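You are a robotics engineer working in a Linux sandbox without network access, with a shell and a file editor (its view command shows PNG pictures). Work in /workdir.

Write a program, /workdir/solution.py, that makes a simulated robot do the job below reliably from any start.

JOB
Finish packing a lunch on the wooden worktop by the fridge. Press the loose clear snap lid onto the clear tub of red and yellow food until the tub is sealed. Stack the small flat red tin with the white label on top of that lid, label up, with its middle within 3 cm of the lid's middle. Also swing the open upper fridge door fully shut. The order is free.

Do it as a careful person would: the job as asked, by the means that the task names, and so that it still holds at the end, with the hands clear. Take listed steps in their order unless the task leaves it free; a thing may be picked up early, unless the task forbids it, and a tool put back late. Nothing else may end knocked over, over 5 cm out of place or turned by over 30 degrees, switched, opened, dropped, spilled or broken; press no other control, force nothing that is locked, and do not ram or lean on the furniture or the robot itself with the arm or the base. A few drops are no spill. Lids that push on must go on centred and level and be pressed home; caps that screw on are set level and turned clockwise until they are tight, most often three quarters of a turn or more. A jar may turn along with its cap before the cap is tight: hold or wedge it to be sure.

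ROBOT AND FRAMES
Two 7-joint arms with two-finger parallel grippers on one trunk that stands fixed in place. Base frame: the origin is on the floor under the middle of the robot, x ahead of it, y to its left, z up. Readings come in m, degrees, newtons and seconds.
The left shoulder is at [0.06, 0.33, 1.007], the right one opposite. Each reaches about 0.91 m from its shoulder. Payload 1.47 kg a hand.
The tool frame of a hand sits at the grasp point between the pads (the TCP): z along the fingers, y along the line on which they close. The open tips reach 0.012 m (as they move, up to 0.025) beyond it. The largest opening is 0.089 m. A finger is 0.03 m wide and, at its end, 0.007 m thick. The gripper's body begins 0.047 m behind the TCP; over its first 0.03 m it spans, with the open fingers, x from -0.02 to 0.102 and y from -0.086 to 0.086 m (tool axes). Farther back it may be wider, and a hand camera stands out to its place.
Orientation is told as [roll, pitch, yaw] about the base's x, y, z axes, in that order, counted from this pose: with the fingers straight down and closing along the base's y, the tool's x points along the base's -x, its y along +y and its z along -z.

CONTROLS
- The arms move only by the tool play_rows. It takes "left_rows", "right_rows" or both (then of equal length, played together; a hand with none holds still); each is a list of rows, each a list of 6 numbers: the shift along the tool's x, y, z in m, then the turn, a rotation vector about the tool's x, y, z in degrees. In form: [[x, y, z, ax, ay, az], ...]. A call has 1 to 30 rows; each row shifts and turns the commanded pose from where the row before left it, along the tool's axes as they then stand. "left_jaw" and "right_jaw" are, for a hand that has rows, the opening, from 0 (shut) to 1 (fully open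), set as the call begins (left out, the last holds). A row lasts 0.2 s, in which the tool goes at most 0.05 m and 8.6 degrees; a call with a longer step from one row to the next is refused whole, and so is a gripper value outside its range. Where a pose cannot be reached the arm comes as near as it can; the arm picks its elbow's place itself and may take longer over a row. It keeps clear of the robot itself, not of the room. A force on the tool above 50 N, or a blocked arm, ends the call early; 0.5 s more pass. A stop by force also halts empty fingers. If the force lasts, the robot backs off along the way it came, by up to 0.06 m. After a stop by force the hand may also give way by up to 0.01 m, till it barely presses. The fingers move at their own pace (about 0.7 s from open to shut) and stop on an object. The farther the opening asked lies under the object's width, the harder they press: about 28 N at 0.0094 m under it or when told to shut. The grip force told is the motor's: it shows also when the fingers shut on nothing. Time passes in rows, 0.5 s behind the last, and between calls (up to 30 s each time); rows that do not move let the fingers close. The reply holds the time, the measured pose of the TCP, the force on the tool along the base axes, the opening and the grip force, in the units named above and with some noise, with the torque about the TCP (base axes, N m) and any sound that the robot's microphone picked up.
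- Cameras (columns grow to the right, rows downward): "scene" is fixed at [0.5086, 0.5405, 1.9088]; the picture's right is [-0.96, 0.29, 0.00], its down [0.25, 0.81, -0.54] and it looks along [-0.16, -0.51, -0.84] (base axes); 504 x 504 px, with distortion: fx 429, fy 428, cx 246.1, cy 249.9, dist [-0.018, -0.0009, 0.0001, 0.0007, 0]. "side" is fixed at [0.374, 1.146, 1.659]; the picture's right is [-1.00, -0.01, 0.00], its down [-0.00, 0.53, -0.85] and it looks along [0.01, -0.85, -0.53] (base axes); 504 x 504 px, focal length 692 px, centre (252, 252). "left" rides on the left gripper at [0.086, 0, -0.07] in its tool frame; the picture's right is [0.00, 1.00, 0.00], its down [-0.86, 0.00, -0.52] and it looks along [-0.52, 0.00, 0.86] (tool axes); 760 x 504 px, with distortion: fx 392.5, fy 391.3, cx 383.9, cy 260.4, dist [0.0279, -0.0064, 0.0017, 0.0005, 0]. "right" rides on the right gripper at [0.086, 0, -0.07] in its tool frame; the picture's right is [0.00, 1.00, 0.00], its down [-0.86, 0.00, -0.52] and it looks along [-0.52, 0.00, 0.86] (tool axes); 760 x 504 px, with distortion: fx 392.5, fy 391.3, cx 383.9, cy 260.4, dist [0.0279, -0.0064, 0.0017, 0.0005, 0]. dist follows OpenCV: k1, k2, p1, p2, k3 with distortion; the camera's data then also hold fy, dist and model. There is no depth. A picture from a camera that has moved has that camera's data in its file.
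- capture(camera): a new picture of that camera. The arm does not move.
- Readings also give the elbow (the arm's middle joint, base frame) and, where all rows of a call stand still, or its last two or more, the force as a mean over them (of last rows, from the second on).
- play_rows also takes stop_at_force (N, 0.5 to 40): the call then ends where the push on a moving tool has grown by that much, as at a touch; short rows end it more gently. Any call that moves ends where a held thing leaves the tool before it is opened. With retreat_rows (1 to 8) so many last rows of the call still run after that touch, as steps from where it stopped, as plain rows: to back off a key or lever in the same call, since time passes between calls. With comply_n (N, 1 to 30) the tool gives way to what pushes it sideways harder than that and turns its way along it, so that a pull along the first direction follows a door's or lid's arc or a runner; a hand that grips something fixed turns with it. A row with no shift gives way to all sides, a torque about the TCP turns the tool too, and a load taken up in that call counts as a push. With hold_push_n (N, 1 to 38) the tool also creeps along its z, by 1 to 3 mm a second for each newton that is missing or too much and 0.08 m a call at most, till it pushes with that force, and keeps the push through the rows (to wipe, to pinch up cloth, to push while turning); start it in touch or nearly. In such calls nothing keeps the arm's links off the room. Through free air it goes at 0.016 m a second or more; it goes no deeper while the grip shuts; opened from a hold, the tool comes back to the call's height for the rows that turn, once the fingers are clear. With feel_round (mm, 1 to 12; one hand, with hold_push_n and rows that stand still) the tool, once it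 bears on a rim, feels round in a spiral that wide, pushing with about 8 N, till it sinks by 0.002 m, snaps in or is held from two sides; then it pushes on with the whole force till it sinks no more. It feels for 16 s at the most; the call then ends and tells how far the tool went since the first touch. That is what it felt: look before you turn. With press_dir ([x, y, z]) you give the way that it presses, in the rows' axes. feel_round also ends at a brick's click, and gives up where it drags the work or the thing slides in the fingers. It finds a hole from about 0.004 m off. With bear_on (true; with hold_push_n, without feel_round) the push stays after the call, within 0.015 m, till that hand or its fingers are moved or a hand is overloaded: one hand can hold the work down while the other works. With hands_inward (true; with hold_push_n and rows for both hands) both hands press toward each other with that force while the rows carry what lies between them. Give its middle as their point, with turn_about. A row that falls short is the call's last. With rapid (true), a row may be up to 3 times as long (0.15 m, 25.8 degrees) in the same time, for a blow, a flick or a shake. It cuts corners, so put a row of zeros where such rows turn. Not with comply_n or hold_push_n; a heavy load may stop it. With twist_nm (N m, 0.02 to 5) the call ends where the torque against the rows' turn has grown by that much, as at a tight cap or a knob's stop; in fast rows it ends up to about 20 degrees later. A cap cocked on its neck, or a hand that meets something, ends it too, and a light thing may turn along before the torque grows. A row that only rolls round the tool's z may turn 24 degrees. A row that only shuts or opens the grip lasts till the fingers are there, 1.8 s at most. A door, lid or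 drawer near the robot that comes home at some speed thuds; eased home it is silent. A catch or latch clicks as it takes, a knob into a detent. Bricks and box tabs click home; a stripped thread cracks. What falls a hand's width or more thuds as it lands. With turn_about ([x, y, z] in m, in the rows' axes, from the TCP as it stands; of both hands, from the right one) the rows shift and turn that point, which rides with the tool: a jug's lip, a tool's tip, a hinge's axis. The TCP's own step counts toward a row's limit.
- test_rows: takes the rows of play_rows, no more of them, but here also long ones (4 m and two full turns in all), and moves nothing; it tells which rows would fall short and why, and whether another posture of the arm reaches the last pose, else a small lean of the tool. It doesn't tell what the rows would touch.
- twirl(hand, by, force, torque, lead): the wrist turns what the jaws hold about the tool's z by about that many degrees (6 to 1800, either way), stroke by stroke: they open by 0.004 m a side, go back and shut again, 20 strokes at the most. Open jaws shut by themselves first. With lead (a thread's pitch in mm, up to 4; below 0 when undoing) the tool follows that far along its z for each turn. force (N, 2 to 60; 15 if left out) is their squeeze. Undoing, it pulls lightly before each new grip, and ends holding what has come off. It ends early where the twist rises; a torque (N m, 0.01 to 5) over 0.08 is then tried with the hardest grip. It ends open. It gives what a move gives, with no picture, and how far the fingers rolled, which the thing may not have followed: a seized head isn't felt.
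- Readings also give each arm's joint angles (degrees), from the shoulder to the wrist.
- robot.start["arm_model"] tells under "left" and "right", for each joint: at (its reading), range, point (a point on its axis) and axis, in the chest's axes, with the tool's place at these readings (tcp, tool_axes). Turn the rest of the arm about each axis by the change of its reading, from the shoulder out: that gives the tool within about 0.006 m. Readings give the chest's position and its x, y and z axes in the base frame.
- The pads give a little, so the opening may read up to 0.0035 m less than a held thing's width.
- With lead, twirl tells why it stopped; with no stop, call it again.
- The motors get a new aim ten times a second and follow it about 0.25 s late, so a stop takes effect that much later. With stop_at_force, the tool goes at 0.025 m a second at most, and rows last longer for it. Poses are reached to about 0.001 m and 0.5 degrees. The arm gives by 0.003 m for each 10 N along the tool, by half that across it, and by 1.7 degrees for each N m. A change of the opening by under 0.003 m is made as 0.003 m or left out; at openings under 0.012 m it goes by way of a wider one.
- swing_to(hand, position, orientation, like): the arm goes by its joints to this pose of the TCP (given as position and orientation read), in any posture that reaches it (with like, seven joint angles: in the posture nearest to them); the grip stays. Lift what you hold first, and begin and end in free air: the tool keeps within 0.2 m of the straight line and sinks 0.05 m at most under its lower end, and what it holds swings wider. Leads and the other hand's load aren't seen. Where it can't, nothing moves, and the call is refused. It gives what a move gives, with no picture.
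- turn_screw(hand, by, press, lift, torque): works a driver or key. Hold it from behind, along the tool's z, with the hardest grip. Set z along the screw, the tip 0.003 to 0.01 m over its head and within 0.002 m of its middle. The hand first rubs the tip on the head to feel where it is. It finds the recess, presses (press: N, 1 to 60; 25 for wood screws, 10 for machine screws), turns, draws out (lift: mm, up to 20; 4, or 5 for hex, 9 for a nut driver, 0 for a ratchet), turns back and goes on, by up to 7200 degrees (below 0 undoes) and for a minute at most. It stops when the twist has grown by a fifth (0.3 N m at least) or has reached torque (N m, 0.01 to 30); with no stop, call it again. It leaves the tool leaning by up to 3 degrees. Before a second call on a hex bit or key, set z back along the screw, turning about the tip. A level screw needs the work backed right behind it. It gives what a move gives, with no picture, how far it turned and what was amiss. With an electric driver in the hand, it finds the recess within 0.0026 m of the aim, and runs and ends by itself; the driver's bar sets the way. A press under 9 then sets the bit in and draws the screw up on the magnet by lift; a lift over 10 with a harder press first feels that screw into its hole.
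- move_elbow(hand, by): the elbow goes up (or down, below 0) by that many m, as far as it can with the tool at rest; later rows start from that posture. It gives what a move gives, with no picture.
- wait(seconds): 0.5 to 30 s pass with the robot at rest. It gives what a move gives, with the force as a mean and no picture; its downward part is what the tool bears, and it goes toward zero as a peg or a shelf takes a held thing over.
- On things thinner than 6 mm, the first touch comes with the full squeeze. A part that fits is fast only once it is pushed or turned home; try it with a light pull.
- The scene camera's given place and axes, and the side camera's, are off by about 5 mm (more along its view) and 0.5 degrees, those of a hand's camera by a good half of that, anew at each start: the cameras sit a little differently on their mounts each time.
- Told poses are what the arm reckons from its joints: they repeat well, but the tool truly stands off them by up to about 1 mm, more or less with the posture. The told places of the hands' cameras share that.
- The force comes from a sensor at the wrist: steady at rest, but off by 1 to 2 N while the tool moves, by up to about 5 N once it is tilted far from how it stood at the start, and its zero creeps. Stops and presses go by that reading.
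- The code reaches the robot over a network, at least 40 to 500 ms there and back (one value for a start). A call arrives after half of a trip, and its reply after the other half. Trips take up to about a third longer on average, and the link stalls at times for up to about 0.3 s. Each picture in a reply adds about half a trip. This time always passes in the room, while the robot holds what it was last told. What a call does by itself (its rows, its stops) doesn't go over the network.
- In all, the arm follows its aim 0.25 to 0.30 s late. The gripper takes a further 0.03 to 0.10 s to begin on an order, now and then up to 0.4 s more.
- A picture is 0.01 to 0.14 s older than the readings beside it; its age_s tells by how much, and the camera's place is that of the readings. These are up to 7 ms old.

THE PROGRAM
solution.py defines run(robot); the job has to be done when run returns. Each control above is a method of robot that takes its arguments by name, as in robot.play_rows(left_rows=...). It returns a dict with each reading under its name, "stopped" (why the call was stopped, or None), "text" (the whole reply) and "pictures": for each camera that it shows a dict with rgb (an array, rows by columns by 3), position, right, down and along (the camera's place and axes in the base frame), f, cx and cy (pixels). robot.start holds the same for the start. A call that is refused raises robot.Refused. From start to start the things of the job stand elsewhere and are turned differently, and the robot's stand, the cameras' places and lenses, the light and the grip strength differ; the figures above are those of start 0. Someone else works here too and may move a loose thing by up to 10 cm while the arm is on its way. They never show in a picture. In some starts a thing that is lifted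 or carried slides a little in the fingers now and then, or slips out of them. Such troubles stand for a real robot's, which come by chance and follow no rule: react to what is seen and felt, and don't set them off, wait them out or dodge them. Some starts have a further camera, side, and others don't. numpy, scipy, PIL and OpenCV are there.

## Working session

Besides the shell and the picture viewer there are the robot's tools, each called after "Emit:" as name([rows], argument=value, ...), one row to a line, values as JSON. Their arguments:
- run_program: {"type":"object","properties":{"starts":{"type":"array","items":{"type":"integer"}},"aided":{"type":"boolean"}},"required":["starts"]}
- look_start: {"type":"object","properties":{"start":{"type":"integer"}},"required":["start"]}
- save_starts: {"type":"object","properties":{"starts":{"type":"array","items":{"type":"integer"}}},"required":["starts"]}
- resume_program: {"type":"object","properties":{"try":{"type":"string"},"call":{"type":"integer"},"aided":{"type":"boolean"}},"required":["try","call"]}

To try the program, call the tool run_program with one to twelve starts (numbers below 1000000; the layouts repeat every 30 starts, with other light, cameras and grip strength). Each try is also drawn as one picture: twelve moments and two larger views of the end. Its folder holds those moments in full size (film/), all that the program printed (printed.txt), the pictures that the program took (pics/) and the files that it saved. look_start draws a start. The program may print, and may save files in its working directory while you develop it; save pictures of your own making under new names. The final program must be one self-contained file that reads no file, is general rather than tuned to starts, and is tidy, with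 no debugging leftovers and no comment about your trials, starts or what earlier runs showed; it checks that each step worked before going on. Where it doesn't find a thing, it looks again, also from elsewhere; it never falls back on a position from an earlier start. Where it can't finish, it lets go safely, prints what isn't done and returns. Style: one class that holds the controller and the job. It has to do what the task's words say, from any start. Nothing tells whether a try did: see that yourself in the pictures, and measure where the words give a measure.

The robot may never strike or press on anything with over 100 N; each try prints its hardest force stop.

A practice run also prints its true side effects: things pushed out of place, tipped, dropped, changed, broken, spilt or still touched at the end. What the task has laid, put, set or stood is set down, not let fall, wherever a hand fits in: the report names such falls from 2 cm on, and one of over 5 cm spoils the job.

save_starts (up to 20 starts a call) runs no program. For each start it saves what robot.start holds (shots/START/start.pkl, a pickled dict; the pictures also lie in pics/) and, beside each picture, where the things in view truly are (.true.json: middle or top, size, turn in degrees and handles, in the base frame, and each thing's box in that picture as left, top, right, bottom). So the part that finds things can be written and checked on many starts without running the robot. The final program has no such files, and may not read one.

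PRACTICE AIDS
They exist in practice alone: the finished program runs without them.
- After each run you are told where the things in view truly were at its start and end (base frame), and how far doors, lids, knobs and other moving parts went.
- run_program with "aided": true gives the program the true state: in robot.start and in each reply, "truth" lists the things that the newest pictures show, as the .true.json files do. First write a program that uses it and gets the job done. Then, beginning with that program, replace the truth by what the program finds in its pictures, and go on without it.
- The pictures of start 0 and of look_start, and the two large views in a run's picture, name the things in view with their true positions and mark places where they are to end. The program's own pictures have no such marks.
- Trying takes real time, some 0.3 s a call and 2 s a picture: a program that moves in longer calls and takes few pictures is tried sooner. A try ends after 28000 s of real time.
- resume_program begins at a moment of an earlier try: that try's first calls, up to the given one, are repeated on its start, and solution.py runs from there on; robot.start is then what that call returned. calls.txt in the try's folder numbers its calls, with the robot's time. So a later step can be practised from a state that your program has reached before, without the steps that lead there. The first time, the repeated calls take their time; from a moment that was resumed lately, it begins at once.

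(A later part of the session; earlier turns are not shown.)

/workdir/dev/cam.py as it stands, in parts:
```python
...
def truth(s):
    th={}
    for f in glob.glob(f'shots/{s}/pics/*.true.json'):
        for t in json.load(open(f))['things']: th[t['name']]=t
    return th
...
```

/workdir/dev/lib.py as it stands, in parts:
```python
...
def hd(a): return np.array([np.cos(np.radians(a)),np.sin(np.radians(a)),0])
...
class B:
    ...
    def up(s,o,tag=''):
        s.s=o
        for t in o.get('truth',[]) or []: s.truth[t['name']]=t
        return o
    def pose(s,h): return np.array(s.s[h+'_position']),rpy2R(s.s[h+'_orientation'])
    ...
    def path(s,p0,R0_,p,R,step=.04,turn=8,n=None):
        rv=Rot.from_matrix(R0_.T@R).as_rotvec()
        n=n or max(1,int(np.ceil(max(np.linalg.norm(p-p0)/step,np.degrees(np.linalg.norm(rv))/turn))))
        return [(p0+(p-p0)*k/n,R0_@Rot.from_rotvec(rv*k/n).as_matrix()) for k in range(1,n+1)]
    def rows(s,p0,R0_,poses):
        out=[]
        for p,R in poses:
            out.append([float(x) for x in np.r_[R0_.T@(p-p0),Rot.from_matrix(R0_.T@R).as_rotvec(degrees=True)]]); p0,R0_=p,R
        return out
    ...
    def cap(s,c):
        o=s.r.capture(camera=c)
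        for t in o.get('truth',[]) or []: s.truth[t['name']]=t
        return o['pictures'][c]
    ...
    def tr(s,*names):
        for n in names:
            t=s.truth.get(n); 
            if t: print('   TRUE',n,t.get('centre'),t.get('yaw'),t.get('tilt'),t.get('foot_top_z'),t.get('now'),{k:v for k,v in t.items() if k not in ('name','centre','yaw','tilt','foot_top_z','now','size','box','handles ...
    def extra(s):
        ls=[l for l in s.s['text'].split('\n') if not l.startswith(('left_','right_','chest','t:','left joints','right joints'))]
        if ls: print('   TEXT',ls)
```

```bash
cd /workdir; for f in e3 e4 e5 e6 e7; do echo "#### $f"; cat dev/$f.py; done; cat dev/summ.py; cat dev/mont.py; cat dev/ov.py
```

```text
#### e3
def run(robot):
    b=B(robot); arms={h:Arm(robot.start,h) for h in ('left','right')}
    np.set_printoptions(precision=4,suppress=True,linewidth=200)
    def sw(h,p,R,seed,tag=''):
        q,e=arms[h].ik(np.array(p),R,seed,rest=np.array(seed,float),it=200); print('ik',q,e); b.swing(h,p,R,q,tag)
    piv=np.array(b.truth['fridge door']['pivot']); piv[2]=0
    b.go('right',piv+.70*hd(135+44)+1.19*Z,rpy2R([0,0,20])); b.cap('right')
    b.go('right',piv+.63*hd(135+46)+1.17*Z,rpy2R([0,-20,35])); b.cap('right')
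    def dp(ang,off=0.0):
        R=rpy2R([0,-48,40]); return piv+.535*hd(135+ang)+(0.0+off)*hd(225+ang)+1.14*Z-R[:,2]*.0246,R
    p,R=dp(42,.02)
    b.go('right',p,R,jaw=0); b.cap('right')
    poses=[dp(a,.02) for a in np.arange(41,30,-1)]
    b.both({'right':poses},stop_at_force=2,tag='touch'); b.extra(); b.cap('right'); b.tr('fridge door')
    for a0,a1 in [(33,25),(25,15),(15,6),(6,2),(2,0),(0,-1.5),(-1.5,-3)]:
        b.both({'right':[dp(a,.02) for a in np.linspace(a0,a1,10)[1:]]},stop_at_force=30,tag='push %g'%a1); b.extra(); b.cap('right'); b.tr('fridge door')
        if b.s['stopped']: break
    b.go('right',b.pose('right')[0]-.1*U); b.cap('right'); b.cap('scene'); b.cap('side'); b.tr('fridge door')
    b.go('right',[.33,-.42,1.19],rpy2R([0,-15,30]),jaw=1); b.cap('right')
    b.go('right',[.3,-.2,1.15],rpy2R([0,-15,45])); b.cap('right')
#### e4
def run(robot):
    b=B(robot); arms={h:Arm(robot.start,h) for h in ('left','right')}
    np.set_printoptions(precision=4,suppress=True,linewidth=200)
    b.go('right',[.22,-.55,1.05])
    b.go('left',[.36,0.1,1.25],rpy2R([0,0,45]))
    b.go('left',[.50,0.3,1.35],rpy2R([0,-65,20])); b.cap('left')
    b.go('left',[.45,0.45,1.35],rpy2R([0,-65,70])); b.cap('left')
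    b.go('left',[.30,0.1,1.25],rpy2R([0,0,120]))
    b.go('left',[.30,0.1,1.25],rpy2R([0,0,250]))
    b.go('left',[.28,-.12,1.35],rpy2R([0,-65,260])); b.cap('left')
    b.go('left',[.14,-.16,1.40],rpy2R([0,-65,245])); b.cap('left')
    b.go('left',[.34,-.12,1.35],rpy2R([0,-60,290])); b.cap('left')
    for n,t in b.truth.items(): print({k:v for k,v in t.items() if k!='box'})
#### e5
def run(robot):
    b=B(robot)
    np.set_printoptions(precision=4,suppress=True,linewidth=200)
    L=uv(.4695,0,0); 
    RL=rpy2R([0,0,225]); 
    RR=Rot.from_rotvec(V*np.radians(-20)).as_matrix()@rpy2R([0,0,135])
    print(RR)
    b.go('left',[.39,.25,1.1],rpy2R([0,0,110]))
    b.go('left',L+U*(.0915+.015+.006)+1.0*Z,RL,jaw=.5)
    b.go('right',L-U*(.0915+.05)+1.05*Z,RR,jaw=0)
    tipR=L-U*(.0915+.005+.006)+.9035*Z
    b.go('right',tipR-RR[:,2]*.0246+.03*Z)
    b.go('left',L+U*(.0915+.015+.006)+.925*Z,RL,step=.01)
    b.go('right',tipR-RR[:,2]*.0246,RR,step=.01)
    b.cap('left'); b.cap('right'); b.cap('side'); b.tr('lid')
    z=[[0,0,0,0,0,0]]*10
    b.up(robot.play_rows(left_rows=z,right_rows=z,hands_inward=True,hold_push_n=6)); b.show('left','sq'); b.show('right','sq'); b.extra()
    b.up(robot.wait(seconds=1)); b.show('left','w'); b.show('right','w')
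    b.cap('left'); b.cap('right'); b.tr('lid')
    def mv(d,n,**kw):
        b.both({h:b.path(*b.pose(h),b.pose(h)[0]+d,b.pose(h)[1],n=n) for h in ('left','right')},tag='mv',**kw); b.extra()
    mv(.015*Z,5); b.cap('left'); b.tr('lid')
    mv(.055*Z,8); b.cap('left'); b.cap('right'); b.cap('side'); b.tr('lid')
    mv(-.1*V,10); b.cap('left'); b.tr('lid')
#### e6
OFF=np.array([0.0,0.0,0]); DY=0
def run(robot):
    b=B(robot); H=('left','right')
    np.set_printoptions(precision=4,suppress=True,linewidth=200)
    b.cap('side'); b.cap('scene')
    def rigid(c,d,ang,n,**kw):
        ps={}
        for h in H:
            p,R=b.pose(h); ps[h]=[]
            for k in range(1,n+1):
                Q=Rot.from_euler('z',ang*k/n,degrees=True).as_matrix(); ps[h].append((c+d*k/n+Q@(p-c),Q@R))
        b.both(ps,tag='mv',**kw); b.extra()
    c=np.array(b.truth['lid']['centre']); T=np.array(b.truth['food tub']['centre'])+OFF; T[2]=c[2]
    rigid(c,T-c,3+DY,12); b.cap('left'); b.cap('right'); b.cap('side'); b.tr('lid','food tub')
    rigid(c,-.012*Z,0,4); b.cap('left'); b.tr('lid')
    rigid(c,-.016*Z,0,16,stop_at_force=3); b.cap('left'); b.cap('right'); b.cap('side'); b.tr('lid','food tub')
    a=hd(48+DY)
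    b.both({'left':b.path(*b.pose('left'),b.pose('left')[0]+.01*a,b.pose('left')[1],n=4),'right':b.path(*b.pose('right'),b.pose('right')[0]-.01*a,b.pose('right')[1],n=4)}); b.extra()
    b.cap('left'); b.cap('right'); b.cap('side'); b.tr('lid','food tub')
    b.go('right',b.pose('right')[0]-.1*U+.1*Z)
    b.go('right',[.28,-.15,1.12])
    b.go('left',b.pose('left')[0]+.06*Z)
    T[2]=1.0
    b.go('left',T,rpy2R([0,0,138]),jaw=0); b.cap('left')
    b.go('left',T-.03*Z,step=.002,stop_at_force=2); b.extra()
    z=[[0,0,0,0,0,0]]*8
    for f in (5,10,15,20,25,30,38):
        b.up(robot.play_rows(left_rows=z,hold_push_n=f)); b.show('left','press %d'%f); b.extra(); b.cap('side'); b.tr('lid')
    b.go('left',T); b.cap('left'); b.cap('side'); b.tr('lid','food tub')
    b.go('left',T-.03*Z,step=.002,stop_at_force=2); b.extra()
    b.go('left',T+.1*Z)
#### e7
def run(robot):
    b=B(robot); H=('left','right')
    np.set_printoptions(precision=4,suppress=True,linewidth=200)
    L=uv(.4695,0,0)
    b.go('left',L+1.0*Z,rpy2R([0,0,135]),jaw=.9)
    b.go('left',L+.94*Z)
    b.go('left',L+.91*Z,step=.002,stop_at_force=2)
    def mv(d,ang,n,f):
        p,R=b.pose('left'); Q=Rot.from_euler('z',ang,degrees=True).as_matrix()
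        b.both({'left':b.path(p,R,p+d,Q@R,n=n)},tag='drag',hold_push_n=f); b.extra(); b.cap('left'); b.tr('lid')
    mv(.05*U+.03*V,0,10,4)
    mv(0*U,45,10,4)
    mv(.03*U,45,10,8)
    mv(-.03*U,-90,14,2.5)
    b.go('left',b.pose('left')[0]+.1*Z); b.cap('left'); b.tr('lid')
import pickle, json, glob, numpy as np
for s in range(40):
    try: d=pickle.load(open(f'shots/{s}/start.pkl','rb'))
    except: continue
    th={}
    for f in glob.glob(f'shots/{s}/pics/*.true.json'):
        for t in json.load(open(f))['things']: th[t['name']]=t
    print('==',s,list(d['pictures']),'L',d['left_position'],d['left_orientation'],'R',d['right_position'],d['right_orientation'],'chest',d['chest position'], 'scene',d['pictures']['scene']['position'],d['pictures']['scene']['f'])
    for n,t in th.items():
        if 'pivot' in t: print('   ',n,t['centre'],t['handles'],t['pivot'],t['now'],t['shut_open'])
        else: print('   ',n,t.get('centre'),t.get('size'),t.get('yaw'),t.get('foot_top_z'))
import sys, cv2, numpy as np
def mont(files, out, cols, scale=1.0, labels=None):
    ims=[cv2.imread(f) if isinstance(f,str) else f for f in files]
    ims=[cv2.resize(i,None,fx=scale,fy=scale,interpolation=cv2.INTER_AREA if scale<1 else cv2.INTER_CUBIC) for i in ims]
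    h=max(i.shape[0] for i in ims); w=max(i.shape[1] for i in ims)
    rows=(len(ims)+cols-1)//cols
    M=np.zeros((rows*h,cols*w,3),np.uint8)
    for k,i in enumerate(ims):
        r,c=divmod(k,cols); M[r*h:r*h+i.shape[0],c*w:c*w+i.shape[1]]=i
        if labels: cv2.putText(M,str(labels[k]),(c*w+4,r*h+16),0,0.55,(0,255,255),2)
    cv2.imwrite(out,M)
if __name__=='__main__':
    mont(sys.argv[4:],sys.argv[1],int(sys.argv[2]),float(sys.argv[3]),labels=[f.split('/')[-1] for f in sys.argv[4:]])
import sys; sys.path.insert(0,'dev')
from cam import *; from kin import *; from body import *; from mont import mont
d=pickle.load(open('shots/0/start.pkl','rb'))
arms={h:Arm(d,h) for h in ('left','right')}
arms['left'].sgn={1:1,3:-1,5:1}; arms['right'].sgn={1:1,3:-1,5:1}
sg=eval(sys.argv[1])
for h in arms: arms[h].sgn=sg[h]
ims=[]
def ov(f,qs,sc=1.7):
    c=Cam(load(f)); im=cv2.resize(c.rgb[...,::-1],None,fx=sc,fy=sc,interpolation=cv2.INTER_CUBIC)
    for h,(q,o) in qs.items():
        for s in spheres(arms[h],q,o):
            dep=(s[:3]-c.o)@c.R[2]
            if dep<.05: continue
            u=c.proj(s[:3])*sc
            cv2.circle(im,(int(u[0]),int(u[1])),int(s[3]/dep*c.fx*sc),(0,0,255) if h=='left' else (255,0,0),1)
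    ims.append(im)
q0={h:(d[h+'_joint angles'],.089) for h in arms}
ov('shots/0/pics/000_scene.png',q0); ov('shots/0/pics/000_side.png',q0)
ov('runs/010_start0/pics/055_side.png',{'left':([-12.9, -23.9, 0.2, 135.6, 0.2, 67.8, 32.3],.045),'right':([-47.3, -40.0, 103.5, 96.1, 37.9, 57.2, 94.7],0)})
ov('runs/007_start0/pics/013_left.png',{'right':([-53.7, -41.3, -0.1, 138.4, -0.1, 82.9, 126.2],.089)},1.15)
mont(ims,'v/a.png',2)
```

```bash
cd /workdir; python3 dev/mont.py v/a.png 2 1.0 start0/pics/000_scene.png start0/pics/000_side.png start0/pics/000_left.png start0/pics/000_right.png; python3 dev/summ.py | head -60
```

```text
== 0 ['scene', 'right', 'left', 'side'] L [0.3903, 0.0288, 1.1876] [0.0, 0.0, 0.0] R [0.2816, -0.6636, 1.2302] [0.0, 0.0, 0.0] chest [0.0, 0.0001, 1.007] scene [0.5086 0.5405 1.9088] 429.0
    fridge door [0.669, -0.622, 1.262] [[0.405, -0.658, 0.924]] [0.952, -0.683, 1.265] 35.0 [0.0, 112.0]
    food tub [0.486, 0.165, 0.927] [0.171, 0.118, 0.053] -132.0 [0.9, 0.953]
    tea tin [0.55, 0.073, 0.913] [0.066, 0.046, 0.026] 70.0 [0.9, 0.926]
    lid [0.332, 0.332, 0.905] [0.183, 0.126, 0.01] 45.0 [0.9, 0.909]
    caddy lid [0.732, 0.152, 0.968] [0.128, 0.128, 0.012] 45.0 [0.962, 0.974]
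    bin bag roll [0.605, 0.293, 0.922] [0.16, 0.05, 0.045] 135.0 [0.9, 0.945]
== 1 ['scene', 'right', 'left', 'side'] L [0.3195, 0.0251, 1.2053] [0.0, 0.0, -0.1] R [0.2692, -0.6714, 1.1593] [0.0, 0.0, 0.0] chest [-0.0001, -0.0, 1.0069] scene [0.6295 0.9179 1.9606] 616.1
    fridge door [0.704, -0.657, 1.262] [[0.44, -0.693, 0.924]] [0.987, -0.719, 1.265] 35.0 [0.0, 112.0]
    food tub [0.498, 0.137, 0.927] [0.171, 0.118, 0.053] 105.0 [0.9, 0.953]
    tea tin [0.697, 0.056, 0.913] [0.066, 0.046, 0.026] 13.0 [0.9, 0.926]
    lid [0.368, 0.297, 0.905] [0.183, 0.126, 0.01] 45.0 [0.9, 0.909]
== 2 ['scene', 'right', 'left', 'side'] L [0.4588, 0.0585, 1.2199] [0.0, 0.0, -0.1] R [0.286, -0.6609, 1.1827] [0.0, 0.0, 0.0] chest [-0.0001, -0.0001, 1.0072] scene [0.4876 0.4922 1.9501] 419.0
    fridge door [0.669, -0.622, 1.262] [[0.405, -0.658, 0.924]] [0.952, -0.683, 1.265] 35.0 [0.0, 112.0]
    food tub [0.5, 0.21, 0.927] [0.171, 0.118, 0.053] 167.0 [0.9, 0.953]
    tea tin [0.567, 0.015, 0.913] [0.066, 0.046, 0.026] -165.0 [0.9, 0.926]
    lid [0.332, 0.332, 0.905] [0.183, 0.126, 0.01] 45.0 [0.9, 0.909]
== 3 ['scene', 'right', 'left', 'side'] L [0.3634, 0.1463, 1.1517] [0.0, 0.0, 0.0] R [0.3656, -0.1402, 1.1919] [0.0, -0.1, 0.0] chest [0.0, -0.0002, 1.0069] scene [0.636  0.7406 2.1999] 646.1
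    fridge door [0.634, -0.587, 1.262] [[0.369, -0.622, 0.924]] [0.916, -0.648, 1.265] 35.0 [0.0, 112.0]
    food tub [0.473, 0.319, 0.927] [0.171, 0.118, 0.053] -136.0 [0.9, 0.953]
    tea tin [0.588, 0.229, 0.913] [0.066, 0.046, 0.026] 178.0 [0.9, 0.926]
    lid [0.297, 0.368, 0.905] [0.183, 0.126, 0.01] 45.0 [0.9, 0.909]
    caddy lid [0.697, 0.279, 0.968] [0.128, 0.128, 0.012] 45.0 [0.962, 0.974]
    bin bag roll [0.569, 0.421, 0.922] [0.16, 0.05, 0.045] 135.0 [0.9, 0.945]
    tea bag caddy [0.697, 0.279, 0.931] [0.115, 0.115, 0.062] 45.0 [0.9, 0.962]
== 4 ['scene', 'right', 'left', 'side'] L [0.3734, 0.118, 1.1453] [0.2, 0.1, 0.0] R [0.3328, -0.2055, 1.1784] [0.1, 0.0, 0.0] chest [-0.0001, 0.0, 1.0071] scene [-0.0302  0.5838  1.8295] 518.0
    fridge door [0.634, -0.587, 1.262] [[0.369, -0.622, 0.924]] [0.916, -0.648, 1.265] 35.0 [0.0, 112.0]
    food tub [0.46, 0.239, 0.927] [0.171, 0.118, 0.053] 124.0 [0.9, 0.953]
    tea tin [0.607, 0.129, 0.913] [0.066, 0.046, 0.026] -45.0 [0.9, 0.926]
    lid [0.297, 0.368, 0.905] [0.183, 0.126, 0.01] 45.0 [0.9, 0.909]
    bin bag roll [0.586, 0.345, 0.922] [0.16, 0.05, 0.045] 135.0 [0.9, 0.945]
    caddy lid [0.713, 0.203, 0.968] [0.128, 0.128, 0.012] 45.0 [0.962, 0.974]
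    tea bag caddy [0.713, 0.203, 0.931] [0.115, 0.115, 0.062] 45.0 [0.9, 0.962]
== 5 ['scene', 'right', 'left', 'side'] L [0.378, 0.1042, 1.1313] [0.0, 0.0, 0.1] R [0.3528, -0.1696, 1.1976] [0.0, 0.0, 0.0] chest [-0.0002, 0.0, 1.0072] scene [0.6103 0.8174 2.1389] 626.1
    fridge door [0.634, -0.587, 1.262] [[0.369, -0.622, 0.924]] [0.916, -0.648, 1.265] 35.0 [0.0, 112.0]
    food tub [0.461, 0.25, 0.927] [0.171, 0.118, 0.053] 101.0 [0.9, 0.953]
    tea tin [0.653, 0.213, 0.913] [0.066, 0.046, 0.026] -47.0 [0.9, 0.926]
    lid [0.297, 0.368, 0.905] [0.183, 0.126, 0.01] 45.0 [0.9, 0.909]
    bin bag roll [0.633, 0.392, 0.922] [0.16, 0.05, 0.045] 135.0 [0.9, 0.945]
    caddy lid [0.76, 0.251, 0.968] [0.128, 0.128, 0.012] 45.0 [0.962, 0.974]
== 6 ['scene', 'right', 'left', 'side'] L [0.3869, 0.0622, 1.1768] [0.0, 0.0, 0.0] R [0.328, -0.2131, 1.153] [0.2, 0.1, 0.0] chest [0.0, -0.0, 1.0071] scene [0.7167 0.8746 2.0215] 667.7
    fridge door [0.669, -0.622, 1.262] [[0.405, -0.658, 0.924]] [0.952, -0.683, 1.265] 35.0 [0.0, 112.0]
    food tub [0.489, 0.239, 0.927] [0.171, 0.118, 0.053] -149.0 [0.9, 0.953]
    tea tin [0.588, -0.014, 0.913] [0.066, 0.046, 0.026] 121.0 [0.9, 0.926]
    lid [0.332, 0.332, 0.905] [0.183, 0.126, 0.01] 45.0 [0.9, 0.909]
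    caddy lid [0.73, 0.246, 0.968] [0.128, 0.128, 0.012] 45.0 [0.962, 0.974]
== 7 ['scene', 'right', 'left', 'side'] L [0.3866, 0.0597, 1.2153] [0.1, 0.0, -0.1] R [0.3534, -0.2987, 1.1381] [0.0, 0.0, 0.0] chest [-0.0, 0.0, 1.0071] scene [0.5031 0.6577 1.7833] 458.2
    fridge door [0.669, -0.622, 1.262] [[0.405, -0.658, 0.924]] [0.952, -0.683, 1.265] 35.0 [0.0, 112.0]
    food tub [0.453, 0.199, 0.927] [0.171, 0.118, 0.053] -53.0 [0.9, 0.953]
    tea tin [0.602, 0.094, 0.913] [0.066, 0.046, 0.026] -101.0 [0.9, 0.926]
    lid [0.332, 0.332, 0.905] [0.183, 0.126, 0.01] 45.0 [0.9, 0.909]
== 8 ['scene', 'right', 'left', 'side'] L [0.3864, 0.0633, 1.2062] [0.0, 0.0, 0.0] R [0.2709, -0.6702, 1.1623] [0.1, 0.0, 0.0] chest [0.0001, 0.0001, 1.0071] scene [0.3855 0.5379 1.8808] 429.4
    fridge door [0.704, -0.657, 1.262] [[0.44, -0.693, 0.924]] [0.987, -0.719, 1.265] 35.0 [0.0, 112.0]
    food tub [0.537, 0.201, 0.927] [0.171, 0.118, 0.053] 107.0 [0.9, 0.953]
    tea tin [0.617, -0.053, 0.913] [0.066, 0.046, 0.026] -7.0 [0.9, 0.926]
    lid [0.368, 0.297, 0.905] [0.183, 0.126, 0.01] 45.0 [0.9, 0.909]
    bin bag roll [0.654, 0.271, 0.922] [0.16, 0.05, 0.045] 135.0 [0.9, 0.945]
== 9 ['scene', 'right', 'left', 'side'] L [0.4868, 0.0923, 1.1406] [0.1, -0.1, 0.1] R [0.333, -0.206, 1.187] [0.0, 0.0, 0.0] chest [0.0, 0.0002, 1.0071] scene [0.684  0.8383 2.0715] 653.6
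    fridge door [0.669, -0.622, 1.262] [[0.405, -0.658, 0.924]] [0.952, -0.683, 1.265] 35.0 [0.0, 112.0]
    food tub [0.477, 0.204, 0.927] [0.171, 0.118, 0.053] 112.0 [0.9, 0.953]Traceback (most recent call last):
  File "/workdir/dev/summ.py", line 11, in <module>
    else: print('   ',n,t.get('centre'),t.get('size'),t.get('yaw'),t.get('foot_top_z'))
          ~~~~~^^^^^^^^^^^^^^^^^^^^^^^^^^^^^^^^^^^^^^^^^^^^^^^^^^^^^^^^^^^^^^^^^^^^^^^^
BrokenPipeError: [Errno 32] Broken pipe
```

View /workdir/v/a.png

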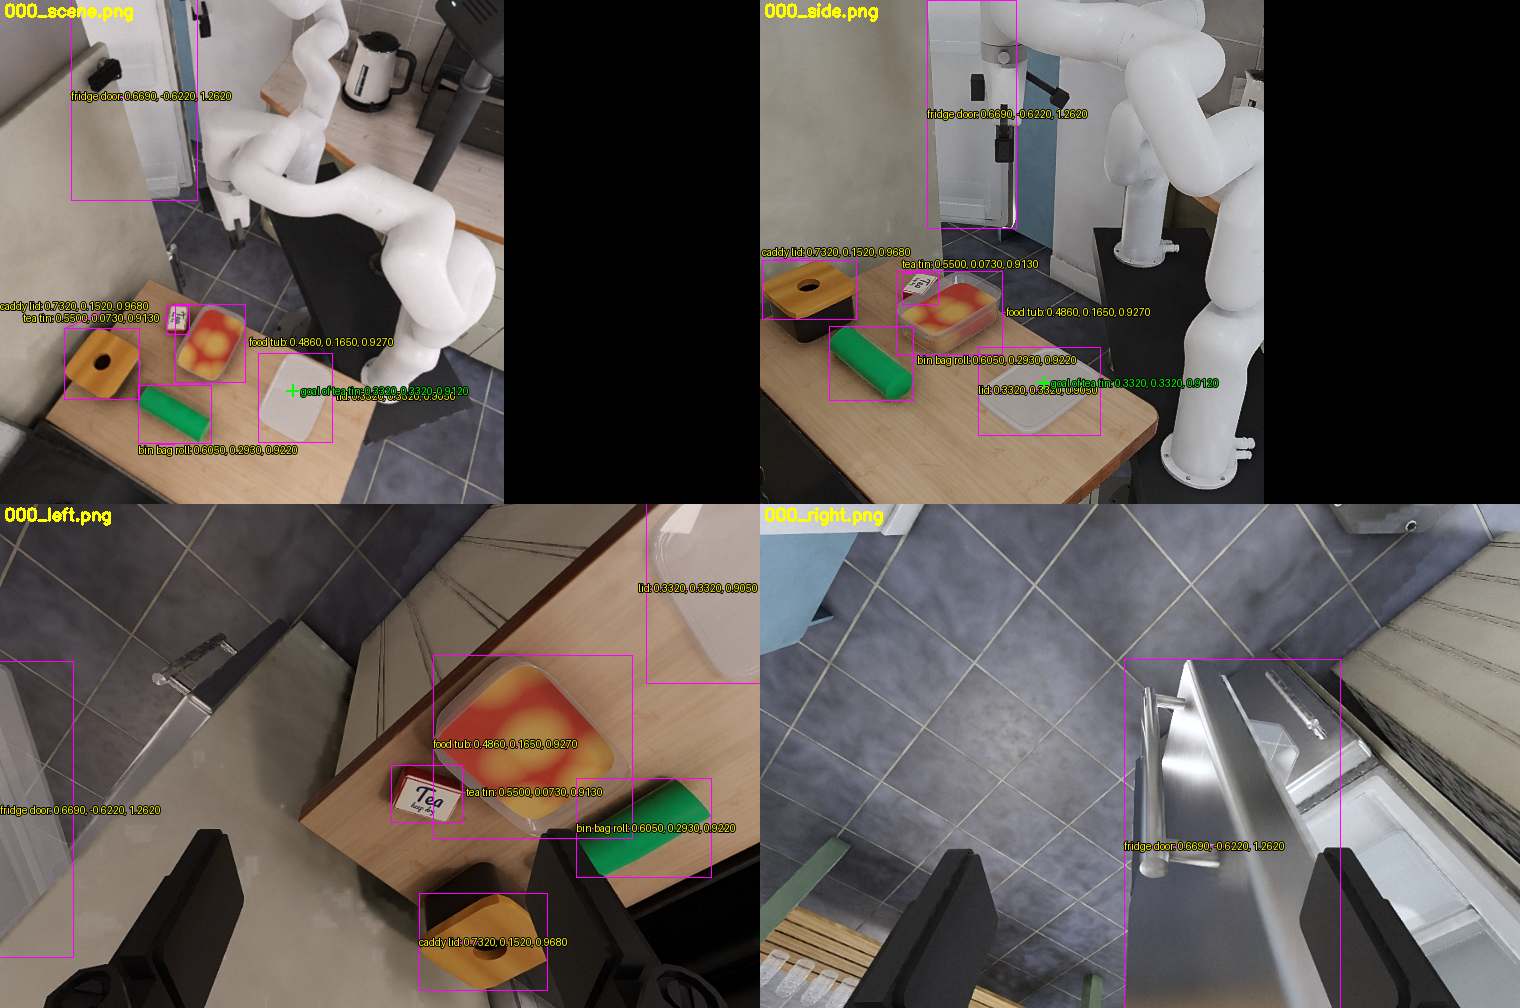

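```bash
cd /workdir; cat > dev/e8.py <<'EOF'
def run(robot):
    b=B(robot); H=('left','right')
    np.set_printoptions(precision=4,suppress=True,linewidth=200)
    b.cap('side')
    st={'c':np.array(b.truth['lid']['centre'])}
    def sh(tag):
        o=b.s; print(tag,'L',o['left_position'],o['left_contact_force'],'R',o['right_position'],o['right_contact_force'],o['stopped'] and o['stopped'][:60],o.get('heard'))
    def rigid(d,ang,n,**kw):
        c=st['c']; a={}
        for h in H:
            p,R=b.pose(h); ps=[]
            for k in range(1,n+1):
                Q=Rot.from_euler('z',ang*k/n,degrees=True).as_matrix(); ps.append((c+d*k/n+Q@(p-c),Q@R))
            a[h+'_rows']=b.rows(p,R,ps)
        m0=(b.pose('left')[0]+b.pose('right')[0])/2
        b.up(robot.play_rows(**a,**kw))
        st['c']=c+((b.pose('left')[0]+b.pose('right')[0])/2-m0 if ang==0 else d)
    T=np.array(b.truth['food tub']['centre']); T[2]=st['c'][2]
    rigid(T-st['c'],3,12,hands_inward=True,hold_push_n=8); sh('carry'); b.extra(); b.cap('side'); b.tr('lid','food tub')
    a=hd(48); w=hd(138); z0=st['c'][2]; yaw=0
    rigid(-.010*Z,0,4); z0-=.010
    for da,dw,dy in [(0,0,0),(2,0,0),(4,0,0),(6,0,0),(-4,0,0),(-6,0,0),(0,2,0),(0,3,0),(0,4,0),(0,-2,0),(0,-3,0),(0,-4,0),(0,0,2),(0,0,4),(0,0,-3),(0,0,0)]:
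        G=T+(da*a+dw*w)/1000; G[2]=z0
        rigid(G-st['c'],dy-yaw,4,hands_inward=True,hold_push_n=8); yaw=dy
        rigid(-.016*Z,0,16,stop_at_force=1.5); sh('OFF %s'%((da,dw,dy),)); b.cap('side'); b.tr('lid','food tub')
        rigid((z0-st['c'][2])*Z,0,3)
EOF
cat dev/kin.py dev/lib.py dev/e8.py > solution.py
```

```text
(no output)
```

Emit:
resume_program(try="010_start0", call=47, aided=true)

```text
start 0: the program ran to its end; ended at 135 s after 68 calls; force stops 0; side effects: food tub/cap is still touched; picture: runs/013_start0/film.png
truly, at the start (base frame, m): fridge door middle [0.669, -0.622, 1.262], turned to 35.0 degrees (shut 0.0, open 112.0); food tub middle [0.486, 0.165, 0.927], turned -132.0 degrees; tea tin middle [0.55, 0.073, 0.913], turned 70.0 degrees; lid middle [0.332, 0.332, 0.905], turned 45.0 degrees; caddy lid middle [0.732, 0.152, 0.968], turned 45.0 degrees; bin bag roll middle [0.605, 0.293, 0.922], turned 135.0 degrees
truly, at the end (base frame, m): fridge door middle [0.755, -0.471, 1.262], turned to 0.0 degrees (shut 0.0, open 112.0); food tub middle [0.49, 0.17, 0.927], turned -129.0 degrees; tea tin middle [0.55, 0.073, 0.913], turned 70.0 degrees; lid middle [0.489, 0.171, 0.965], turned 52.0 degrees; bin bag roll middle [0.605, 0.293, 0.922], turned 135.0 degrees; caddy lid middle [0.732, 0.152, 0.968], turned 45.0 degrees; tea bag caddy middle [0.732, 0.152, 0.931], turned 45.0 degrees; minute timer knob middle [0.493, 0.674, 0.889], turned to 0.0 degrees (shut 0.0, open 300.0)
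truly, parts that move: fridge door turns from 0 (shut) to 112 (open) degrees: 35 at the start, 0 to 35 on the way, 0 at the end; minute timer knob turns from 0 (shut) to 300 (open) degrees: 0 at the start, 0 to 0 on the way, 0 at the end
] 50.0 7 [0.947, 0.98] None {}
   TRUE food tub [0.487, 0.168, 0.927] -132.0 0 [0.9, 0.953] None {}
OFF (0, 4, 0) L [0.55, 0.2505, 0.9943] [2.1, 1.8, 0.4] R [0.4165, 0.0901, 0.9729] [-1.7, -2.1, -0.3] stopped in row 3 (right hand): the force on the tool changed None
   TRUE lid [0.484, 0.17, 0.962] 50.0 7 [0.945, 0.979] None {}
   TRUE food tub [0.487, 0.169, 0.927] -132.0 0 [0.9, 0.953] None {}
OFF (0, -2, 0) L [0.5547, 0.247, 0.9962] [2.1, 2.0, 0.5] R [0.4219, 0.0861, 0.9728] [-2.2, -1.8, 0.0] stopped in row 2 (right hand): the force on the tool changed None
   TRUE lid [0.489, 0.166, 0.963] 50.0 8 [0.945, 0.981] None {}
   TRUE food tub [0.489, 0.168, 0.927] -130.0 0 [0.9, 0.953] None {}
OFF (0, -3, 0) L [0.5553, 0.2467, 0.997] [2.0, 1.8, 0.4] R [0.4231, 0.0852, 0.973] [-2.1, -2.3, 0.4] stopped in row 2 (right hand): the force on the tool changed None
   TRUE lid [0.49, 0.166, 0.963] 51.0 8 [0.946, 0.981] None {}
   TRUE food tub [0.49, 0.167, 0.927] -130.0 0 [0.9, 0.953] None {}
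OFF (0, -4, 0) L [0.5554, 0.2465, 0.9972] [2.1, 1.9, 0.3] R [0.4243, 0.0845, 0.9728] [-2.4, -2.4, 0.4] stopped in row 1 (right hand): the force on the tool changed None
   TRUE lid [0.491, 0.166, 0.964] 51.0 8 [0.946, 0.982] None {}
   TRUE food tub [0.49, 0.167, 0.927] -129.0 0 [0.9, 0.953] None {}
OFF (0, 0, 2) L [0.5492, 0.2509, 0.9979] [1.6, 1.6, 0.2] R [0.4247, 0.0838, 0.9726] [-1.5, -2.6, 0.0] stopped in row 1 (right hand): the force on the tool changed None
   TRUE lid [0.488, 0.168, 0.964] 53.0 8 [0.945, 0.983] None {}
   TRUE food tub [0.49, 0.167, 0.927] -129.0 0 [0.9, 0.953] None {}
OFF (0, 0, 4) L [0.5462, 0.2537, 0.9973] [2.3, 1.9, 0.4] R [0.4279, 0.0828, 0.9725] [-2.9, -2.7, 1.0] stopped in row 3 (right hand): the force on the tool changed None
   TRUE lid [0.488, 0.168, 0.963] 55.0 8 [0.946, 0.981] None {}
   TRUE food tub [0.491, 0.168, 0.927] -128.0 0 [0.9, 0.953] None {}
OFF (0, 0, -3) L [0.5561, 0.2463, 0.9992] [2.3, 2.0, 0.5] R [0.4187, 0.0908, 0.9727] [-2.6, -2.7, 0.6] stopped in row 2 (right hand): the force on the tool changed None
   TRUE lid [0.488, 0.169, 0.964] 48.0 8 [0.946, 0.983] None {}
   TRUE food tub [0.489, 0.171, 0.927] -130.0 0 [0.9, 0.953] None {}
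OFF (0, 0, 0) L [0.5519, 0.2513, 0.9999] [2.2, 1.7, 0.4] R [0.4234, 0.0882, 0.9725] [-2.5, -2.4, 0.5] stopped in row 3 (right hand): the force on the tool changed None
   TRUE lid [0.489, 0.17, 0.964] 52.0 8 [0.946, 0.983] None {}
   TRUE food tub [0.49, 0.17, 0.927] -129.0 0 [0.9, 0.953] None {}
```

```bash
cd /workdir; head -32 runs/013_start0/printed.txt | cut -c1-260
```

```text
carry L [0.556, 0.2454, 0.9956] [6.4, 5.6, 0.0] R [0.416, 0.0871, 0.9936] [-5.9, -5.6, 0.1] None None
   TEXT ['stops so far: 1, the hardest at 53 N']
   TRUE lid [0.486, 0.166, 0.974] 48.0 1 [0.967, 0.981] None {}
   TRUE food tub [0.486, 0.165, 0.927] -132.0 0 [0.9, 0.953] None {}
OFF (0, 0, 0) L [0.5566, 0.246, 0.9807] [1.8, 1.1, 0.2] R [0.4173, 0.0875, 0.9769] [-1.6, -2.1, -0.1] stopped in row 8 (right hand): the force on the tool changed None
   TRUE lid [0.486, 0.166, 0.958] 49.0 2 [0.95, 0.966] None {}
   TRUE food tub [0.486, 0.165, 0.927] -132.0 0 [0.9, 0.953] None {}
OFF (2, 0, 0) L [0.5571, 0.2488, 0.9871] [2.3, 1.8, 0.2] R [0.4188, 0.0895, 0.981] [-1.9, -2.3, 0.1] stopped in row 3 (left hand): the force on the tool changed  None
   TRUE lid [0.488, 0.168, 0.963] 49.0 2 [0.954, 0.972] None {}
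   TRUE food tub [0.486, 0.166, 0.927] -132.0 0 [0.9, 0.953] None {}
OFF (4, 0, 0) L [0.5583, 0.2508, 0.9884] [1.9, 1.9, 0.3] R [0.4208, 0.091, 0.9799] [-1.9, -2.6, 0.7] stopped in row 3 (right hand): the force on the tool changed None
   TRUE lid [0.489, 0.17, 0.963] 49.0 3 [0.953, 0.973] None {}
   TRUE food tub [0.487, 0.166, 0.927] -132.0 0 [0.9, 0.953] None {}
OFF (6, 0, 0) L [0.5585, 0.2515, 0.9902] [1.6, 2.0, 0.4] R [0.4215, 0.0912, 0.9796] [-1.7, -2.4, 0.6] stopped in row 2 (right hand): the force on the tool changed None
   TRUE lid [0.49, 0.171, 0.964] 49.0 4 [0.953, 0.975] None {}
   TRUE food tub [0.487, 0.166, 0.927] -132.0 0 [0.9, 0.953] None {}
OFF (-4, 0, 0) L [0.5523, 0.2447, 0.9875] [1.6, 2.2, 0.2] R [0.4162, 0.0845, 0.9739] [-1.3, -2.0, 0.0] stopped in row 6 (left hand): the force on the tool changed  None
   TRUE lid [0.484, 0.164, 0.96] 50.0 5 [0.947, 0.972] None {}
   TRUE food tub [0.487, 0.166, 0.927] -132.0 0 [0.9, 0.953] None {}
OFF (-6, 0, 0) L [0.5507, 0.243, 0.992] [1.6, 1.9, 0.2] R [0.4152, 0.0829, 0.9758] [-1.3, -2.2, -0.3] stopped in row 3 (left hand): the force on the tool changed  None
   TRUE lid [0.483, 0.163, 0.963] 50.0 5 [0.948, 0.977] None {}
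   TRUE food tub [0.487, 0.166, 0.927] -132.0 0 [0.9, 0.953] None {}
OFF (0, 2, 0) L [0.5523, 0.2483, 0.9937] [1.6, 1.4, 0.1] R [0.4173, 0.088, 0.9747] [-1.6, -2.5, -0.4] stopped in row 2 (right hand): the force on the tool changed None
   TRUE lid [0.485, 0.168, 0.963] 50.0 6 [0.947, 0.979] None {}
   TRUE food tub [0.487, 0.166, 0.927] -132.0 0 [0.9, 0.953] None {}
OFF (0, 3, 0) L [0.5515, 0.2495, 0.9948] [2.4, 1.9, 0.3] R [0.4172, 0.0892, 0.9743] [-2.0, -2.7, -0.3] stopped in row 2 (right hand): the force on the tool changed None
   TRUE lid [0.485, 0.169, 0.963] 50.0 7 [0.947, 0.98] None {}
   TRUE food tub [0.487, 0.168, 0.927] -132.0 0 [0.9, 0.953] None {}
OFF (0, 4, 0) L [0.55, 0.2505, 0.9943] [2.1, 1.8, 0.4] R [0.4165, 0.0901, 0.9729] [-1.7, -2.1, -0.3] stopped in row 3 (right hand): the force on the tool changed None
   TRUE lid [0.484, 0.17, 0.962] 50.0 7 [0.945, 0.979] None {}
   TRUE food tub [0.487, 0.169, 0.927] -132.0 0 [0.9, 0.953] None {}
OFF (0, -2, 0) L [0.5547, 0.247, 0.9962] [2.1, 2.0, 0.5] R [0.4219, 0.0861, 0.9728] [-2.2, -1.8, 0.0] stopped in row 2 (right hand): the force on the tool changed None
```

```bash
cd /workdir; cat > dev/e8.py <<'EOF'
def run(robot):
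    b=B(robot); H=('left','right')
    np.set_printoptions(precision=4,suppress=True,linewidth=200)
    b.cap('side')
    def Rz(a): return Rot.from_euler('z',a,degrees=True).as_matrix()
    c0=np.array(b.truth['lid']['centre']); rel={h:(Rz(-45)@(b.pose(h)[0]-c0),Rz(-45)@b.pose(h)[1]) for h in H}
    def sh(tag):
        o=b.s; print(tag,'L',o['left_position'][2],o['left_contact_force'],'R',o['right_position'][2],o['right_contact_force'],o['stopped'] and o['stopped'][:60],o.get('heard'))
    def tr():
        b.cap('side'); l=b.truth['lid']; t=b.truth['food tub']; d=Rz(-48)@(np.array(l['centre'])-t['centre'])*1000
        print('     lid-tub %.1f %.1f yaw %.0f'%(d[0],d[1],l['yaw']-t['yaw']-180),'tilt',l['tilt'],l['foot_top_z'],t['centre'],t['yaw'])
    def to(c,yaw,n,gap=0,**kw):
        a={}
        for h,sg in zip(H,(1,-1)):
            p,R=b.pose(h); a[h+'_rows']=b.rows(p,R,b.path(p,R,c+Rz(yaw)@(rel[h][0]+[sg*gap,0,0]),Rz(yaw)@rel[h][1],n=n))
        b.up(robot.play_rows(**a,**kw))
    T=np.array(b.truth['food tub']['centre']); T[2]=.974
    to(T,48,12,hands_inward=True,hold_push_n=8); sh('carry'); tr()
    for da,dw,dy in [(0,0,0),(2,0,0),(4,0,0),(-4,0,0),(0,2,0),(0,3,0),(0,4,0),(0,-2,0),(0,-3,0),(0,-4,0),(0,0,2),(0,0,4),(0,0,-3),(0,0,0)]:
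        t=b.truth['food tub']; T=np.array(t['centre']); ty=t['yaw']+180
        G=T+Rz(ty)@[da,dw,0]/1000; G[2]=.966
        to(G,ty+dy,4,hands_inward=True,hold_push_n=8); print('OFF',da,dw,dy); tr()
        G[2]=.954
        to(G,ty+dy,8); sh('  down'); tr()
        to(G,ty+dy,3,gap=.008); tr()
        l=b.truth['lid']; C=np.array(l['centre'])
        to(C,l['yaw'],3,gap=.004)
        z=[[0]*6]*8
        b.up(robot.play_rows(left_rows=z,right_rows=z,hands_inward=True,hold_push_n=8))
        C[2]=.966
        to(C,l['yaw'],4,hands_inward=True,hold_push_n=8)
EOF
cat dev/kin.py dev/lib.py dev/e8.py > solution.py
```

```text
(no output)
```

Emit:
resume_program(try="010_start0", call=47, aided=true)

```text
start 0: the program ran to its end; ended at 215 s after 129 calls; force stops 0; side effects: food tub/cap is still touched; picture: runs/014_start0/film.png
truly, at the start (base frame, m): fridge door middle [0.669, -0.622, 1.262], turned to 35.0 degrees (shut 0.0, open 112.0); food tub middle [0.486, 0.165, 0.927], turned -132.0 degrees; tea tin middle [0.55, 0.073, 0.913], turned 70.0 degrees; lid middle [0.332, 0.332, 0.905], turned 45.0 degrees; caddy lid middle [0.732, 0.152, 0.968], turned 45.0 degrees; bin bag roll middle [0.605, 0.293, 0.922], turned 135.0 degrees
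truly, at the end (base frame, m): fridge door middle [0.755, -0.471, 1.262], turned to 0.0 degrees (shut 0.0, open 112.0); food tub middle [0.479, 0.159, 0.927], turned -131.0 degrees; tea tin middle [0.55, 0.073, 0.913], turned 70.0 degrees; lid middle [0.478, 0.158, 0.966], turned 49.0 degrees; bin bag roll middle [0.605, 0.293, 0.922], turned 135.0 degrees; caddy lid middle [0.732, 0.152, 0.968], turned 45.0 degrees; tea bag caddy middle [0.732, 0.152, 0.931], turned 45.0 degrees; minute timer knob middle [0.493, 0.674, 0.889], turned to 0.0 degrees (shut 0.0, open 300.0)
truly, parts that move: fridge door turns from 0 (shut) to 112 (open) degrees: 35 at the start, 0 to 35 on the way, 0 at the end; utensil unit middle drawer slides from 0 (shut) to 384 (open) mm: 0 at the start, 0 to 0 on the way, 0 at the end; minute timer knob turns from 0 (shut) to 300 (open) degrees: 0 at the start, 0 to 0 on the way, 0 at the end
-tub -0.5 3.6 yaw 0 tilt 0 [0.961, 0.972] [0.482, 0.164, 0.927] -132.0
  down L 0.9754 [5.5, 7.1, 0.5] R 0.976 [-4.2, -6.4, 1.8] None None
     lid-tub 0.2 4.2 yaw 0 tilt 2 [0.949, 0.963] [0.482, 0.164, 0.927] -132.0
     lid-tub -1.3 1.5 yaw 0 tilt 2 [0.949, 0.963] [0.481, 0.164, 0.927] -132.0
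OFF 0 -2 0
     lid-tub -0.1 -1.4 yaw 0 tilt 2 [0.959, 0.972] [0.481, 0.163, 0.927] -132.0
  down L 0.9769 [5.8, 6.7, 2.7] R 0.9774 [-5.8, -7.4, 5.9] None None
     lid-tub -0.1 -1.4 yaw 0 tilt 2 [0.949, 0.963] [0.481, 0.163, 0.927] -132.0
     lid-tub -0.7 -0.7 yaw 0 tilt 0 [0.949, 0.958] [0.48, 0.163, 0.927] -132.0
OFF 0 -3 0
     lid-tub -0.8 -2.1 yaw 0 tilt 0 [0.961, 0.972] [0.48, 0.162, 0.927] -132.0
  down L 0.9773 [4.4, 6.3, 4.5] R 0.976 [-4.7, -6.8, 0.8] None None
     lid-tub -0.9 -3.5 yaw 0 tilt 1 [0.951, 0.963] [0.48, 0.162, 0.927] -132.0
     lid-tub -2.3 -3.4 yaw 0 tilt 3 [0.946, 0.965] [0.48, 0.162, 0.927] -132.0
OFF 0 -4 0
     lid-tub -1.0 -4.9 yaw 0 tilt 3 [0.957, 0.977] [0.48, 0.162, 0.927] -132.0
  down L 0.9757 [7.6, 5.3, 0.8] R 0.9765 [-6.9, -6.5, 3.2] None None
     lid-tub 1.2 -4.3 yaw 0 tilt 3 [0.946, 0.965] [0.48, 0.162, 0.927] -132.0
     lid-tub -0.9 -3.5 yaw -1 tilt 2 [0.949, 0.963] [0.479, 0.162, 0.927] -132.0
OFF 0 0 2
     lid-tub -0.7 -0.7 yaw 2 tilt 2 [0.96, 0.975] [0.48, 0.161, 0.927] -132.0
  down L 0.9775 [4.7, 5.9, 3.8] R 0.9767 [-4.7, -5.8, 4.1] None None
     lid-tub 0.0 0.0 yaw 2 tilt 1 [0.952, 0.964] [0.48, 0.161, 0.927] -132.0
     lid-tub 0.0 0.0 yaw 0 tilt 0 [0.949, 0.958] [0.479, 0.16, 0.927] -131.0
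OFF 0 0 4
     lid-tub -0.7 -0.7 yaw 4 tilt 0 [0.961, 0.971] [0.479, 0.16, 0.927] -131.0
  down L 0.9786 [4.7, 5.6, 4.0] R 0.9774 [-6.5, -6.3, 5.1] None None
     lid-tub -0.1 -1.4 yaw 4 tilt 0 [0.952, 0.964] [0.479, 0.16, 0.927] -131.0
     lid-tub -0.7 -0.7 yaw 4 tilt 1 [0.952, 0.965] [0.479, 0.16, 0.927] -131.0
OFF 0 0 -3
     lid-tub 0.0 0.0 yaw -3 tilt 0 [0.96, 0.972] [0.479, 0.16, 0.927] -131.0
  down L 0.9781 [6.4, 7.2, 4.5] R 0.9789 [-6.8, -7.9, 8.6] None None
     lid-tub 0.0 0.0 yaw -3 tilt 1 [0.952, 0.964] [0.479, 0.16, 0.927] -131.0
     lid-tub -1.4 0.1 yaw -3 tilt 3 [0.949, 0.969] [0.479, 0.16, 0.927] -131.0
OFF 0 0 0
     lid-tub 0.0 0.0 yaw 0 tilt 0 [0.96, 0.97] [0.479, 0.16, 0.927] -131.0
  down L 0.9756 [5.5, 5.9, 1.0] R 0.975 [-5.3, -6.1, 1.3] None None
     lid-tub 0.7 -0.7 yaw 0 tilt 0 [0.949, 0.958] [0.479, 0.159, 0.927] -131.0
     lid-tub 0.0 0.0 yaw 0 tilt 0 [0.949, 0.958] [0.479, 0.159, 0.927] -131.0
```

```bash
cd /workdir; cat runs/014_start0/printed.txt | cut -c1-160 | head -45
```

```text
carry L 0.9958 [6.0, 4.6, 0.2] R 0.9933 [-5.4, -4.6, 0.0] None None
     lid-tub 0.0 0.0 yaw 0 tilt 1 [0.967, 0.981] [0.486, 0.165, 0.927] -132.0
OFF 0 0 0
     lid-tub -0.7 0.7 yaw 0 tilt 1 [0.96, 0.972] [0.486, 0.165, 0.927] -132.0
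  down L 0.9753 [6.5, 6.3, 0.2] R 0.9751 [-6.5, -6.1, 2.2] None None
     lid-tub 0.0 0.0 yaw 0 tilt 1 [0.948, 0.96] [0.486, 0.165, 0.927] -132.0
     lid-tub -0.7 0.7 yaw 0 tilt 0 [0.949, 0.958] [0.486, 0.164, 0.927] -132.0
OFF 2 0 0
     lid-tub 2.1 -0.8 yaw 0 tilt 0 [0.961, 0.971] [0.486, 0.164, 0.927] -132.0
  down L 0.9754 [5.9, 7.1, 0.5] R 0.9778 [-6.4, -7.9, 5.2] None None
     lid-tub 2.2 0.6 yaw 0 tilt 1 [0.95, 0.963] [0.486, 0.164, 0.927] -132.0
     lid-tub -0.7 0.7 yaw -1 tilt 0 [0.949, 0.958] [0.485, 0.166, 0.927] -131.0
OFF 4 0 0
     lid-tub 2.8 -0.1 yaw 0 tilt 0 [0.962, 0.973] [0.484, 0.166, 0.927] -131.0
  down L 0.9757 [4.6, 7.0, 0.8] R 0.977 [-4.0, -5.9, 3.6] None None
     lid-tub 4.2 -0.2 yaw 0 tilt 1 [0.951, 0.963] [0.484, 0.166, 0.927] -131.0
     lid-tub 2.0 -2.2 yaw -1 tilt 2 [0.949, 0.964] [0.484, 0.166, 0.927] -131.0
OFF -4 0 0
     lid-tub -4.9 1.0 yaw 1 tilt 3 [0.958, 0.975] [0.485, 0.167, 0.927] -131.0
  down L 0.9777 [5.1, 5.5, 4.4] R 0.975 [-4.9, -4.3, 1.0] None None
     lid-tub -4.2 0.2 yaw 0 tilt 1 [0.95, 0.963] [0.485, 0.167, 0.927] -131.0
     lid-tub -7.1 0.4 yaw 0 tilt 2 [0.946, 0.965] [0.485, 0.167, 0.927] -131.0
OFF 0 2 0
     lid-tub -1.3 1.5 yaw 0 tilt 2 [0.958, 0.976] [0.484, 0.166, 0.927] -131.0
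  down L 0.9772 [7.2, 5.7, 2.3] R 0.977 [-7.6, -6.9, 5.7] None None
     lid-tub -0.6 2.2 yaw 0 tilt 3 [0.946, 0.968] [0.485, 0.166, 0.927] -131.0
     lid-tub -2.1 -12.6 yaw -8 tilt 5 [0.945, 0.969] [0.484, 0.166, 0.927] -131.0
OFF 0 3 0
     lid-tub -0.6 2.2 yaw 0 tilt 5 [0.955, 0.978] [0.484, 0.166, 0.927] -131.0
  down L 0.9776 [7.0, 5.2, 3.6] R 0.9783 [-7.6, -6.8, 6.0] None None
     lid-tub 0.8 2.1 yaw 0 tilt 2 [0.949, 0.963] [0.484, 0.166, 0.927] -131.0
     lid-tub 0.0 0.0 yaw 0 tilt 0 [0.949, 0.958] [0.482, 0.164, 0.927] -132.0
OFF 0 4 0
     lid-tub -0.5 3.6 yaw 0 tilt 0 [0.961, 0.972] [0.482, 0.164, 0.927] -132.0
  down L 0.9754 [5.5, 7.1, 0.5] R 0.976 [-4.2, -6.4, 1.8] None None
     lid-tub 0.2 4.2 yaw 0 tilt 2 [0.949, 0.963] [0.482, 0.164, 0.927] -132.0
     lid-tub -1.3 1.5 yaw 0 tilt 2 [0.949, 0.963] [0.481, 0.164, 0.927] -132.0
OFF 0 -2 0
     lid-tub -0.1 -1.4 yaw 0 tilt 2 [0.959, 0.972] [0.481, 0.163, 0.927] -132.0
  down L 0.9769 [5.8, 6.7, 2.7] R 0.9774 [-5.8, -7.4, 5.9] None None
     lid-tub -0.1 -1.4 yaw 0 tilt 2 [0.949, 0.963] [0.481, 0.163, 0.927] -132.0
     lid-tub -0.7 -0.7 yaw 0 tilt 0 [0.949, 0.958] [0.48, 0.163, 0.927] -132.0
OFF 0 -3 0
     lid-tub -0.8 -2.1 yaw 0 tilt 0 [0.961, 0.972] [0.48, 0.162, 0.927] -132.0
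  down L 0.9773 [4.4, 6.3, 4.5] R 0.976 [-4.7, -6.8, 0.8] None None
```

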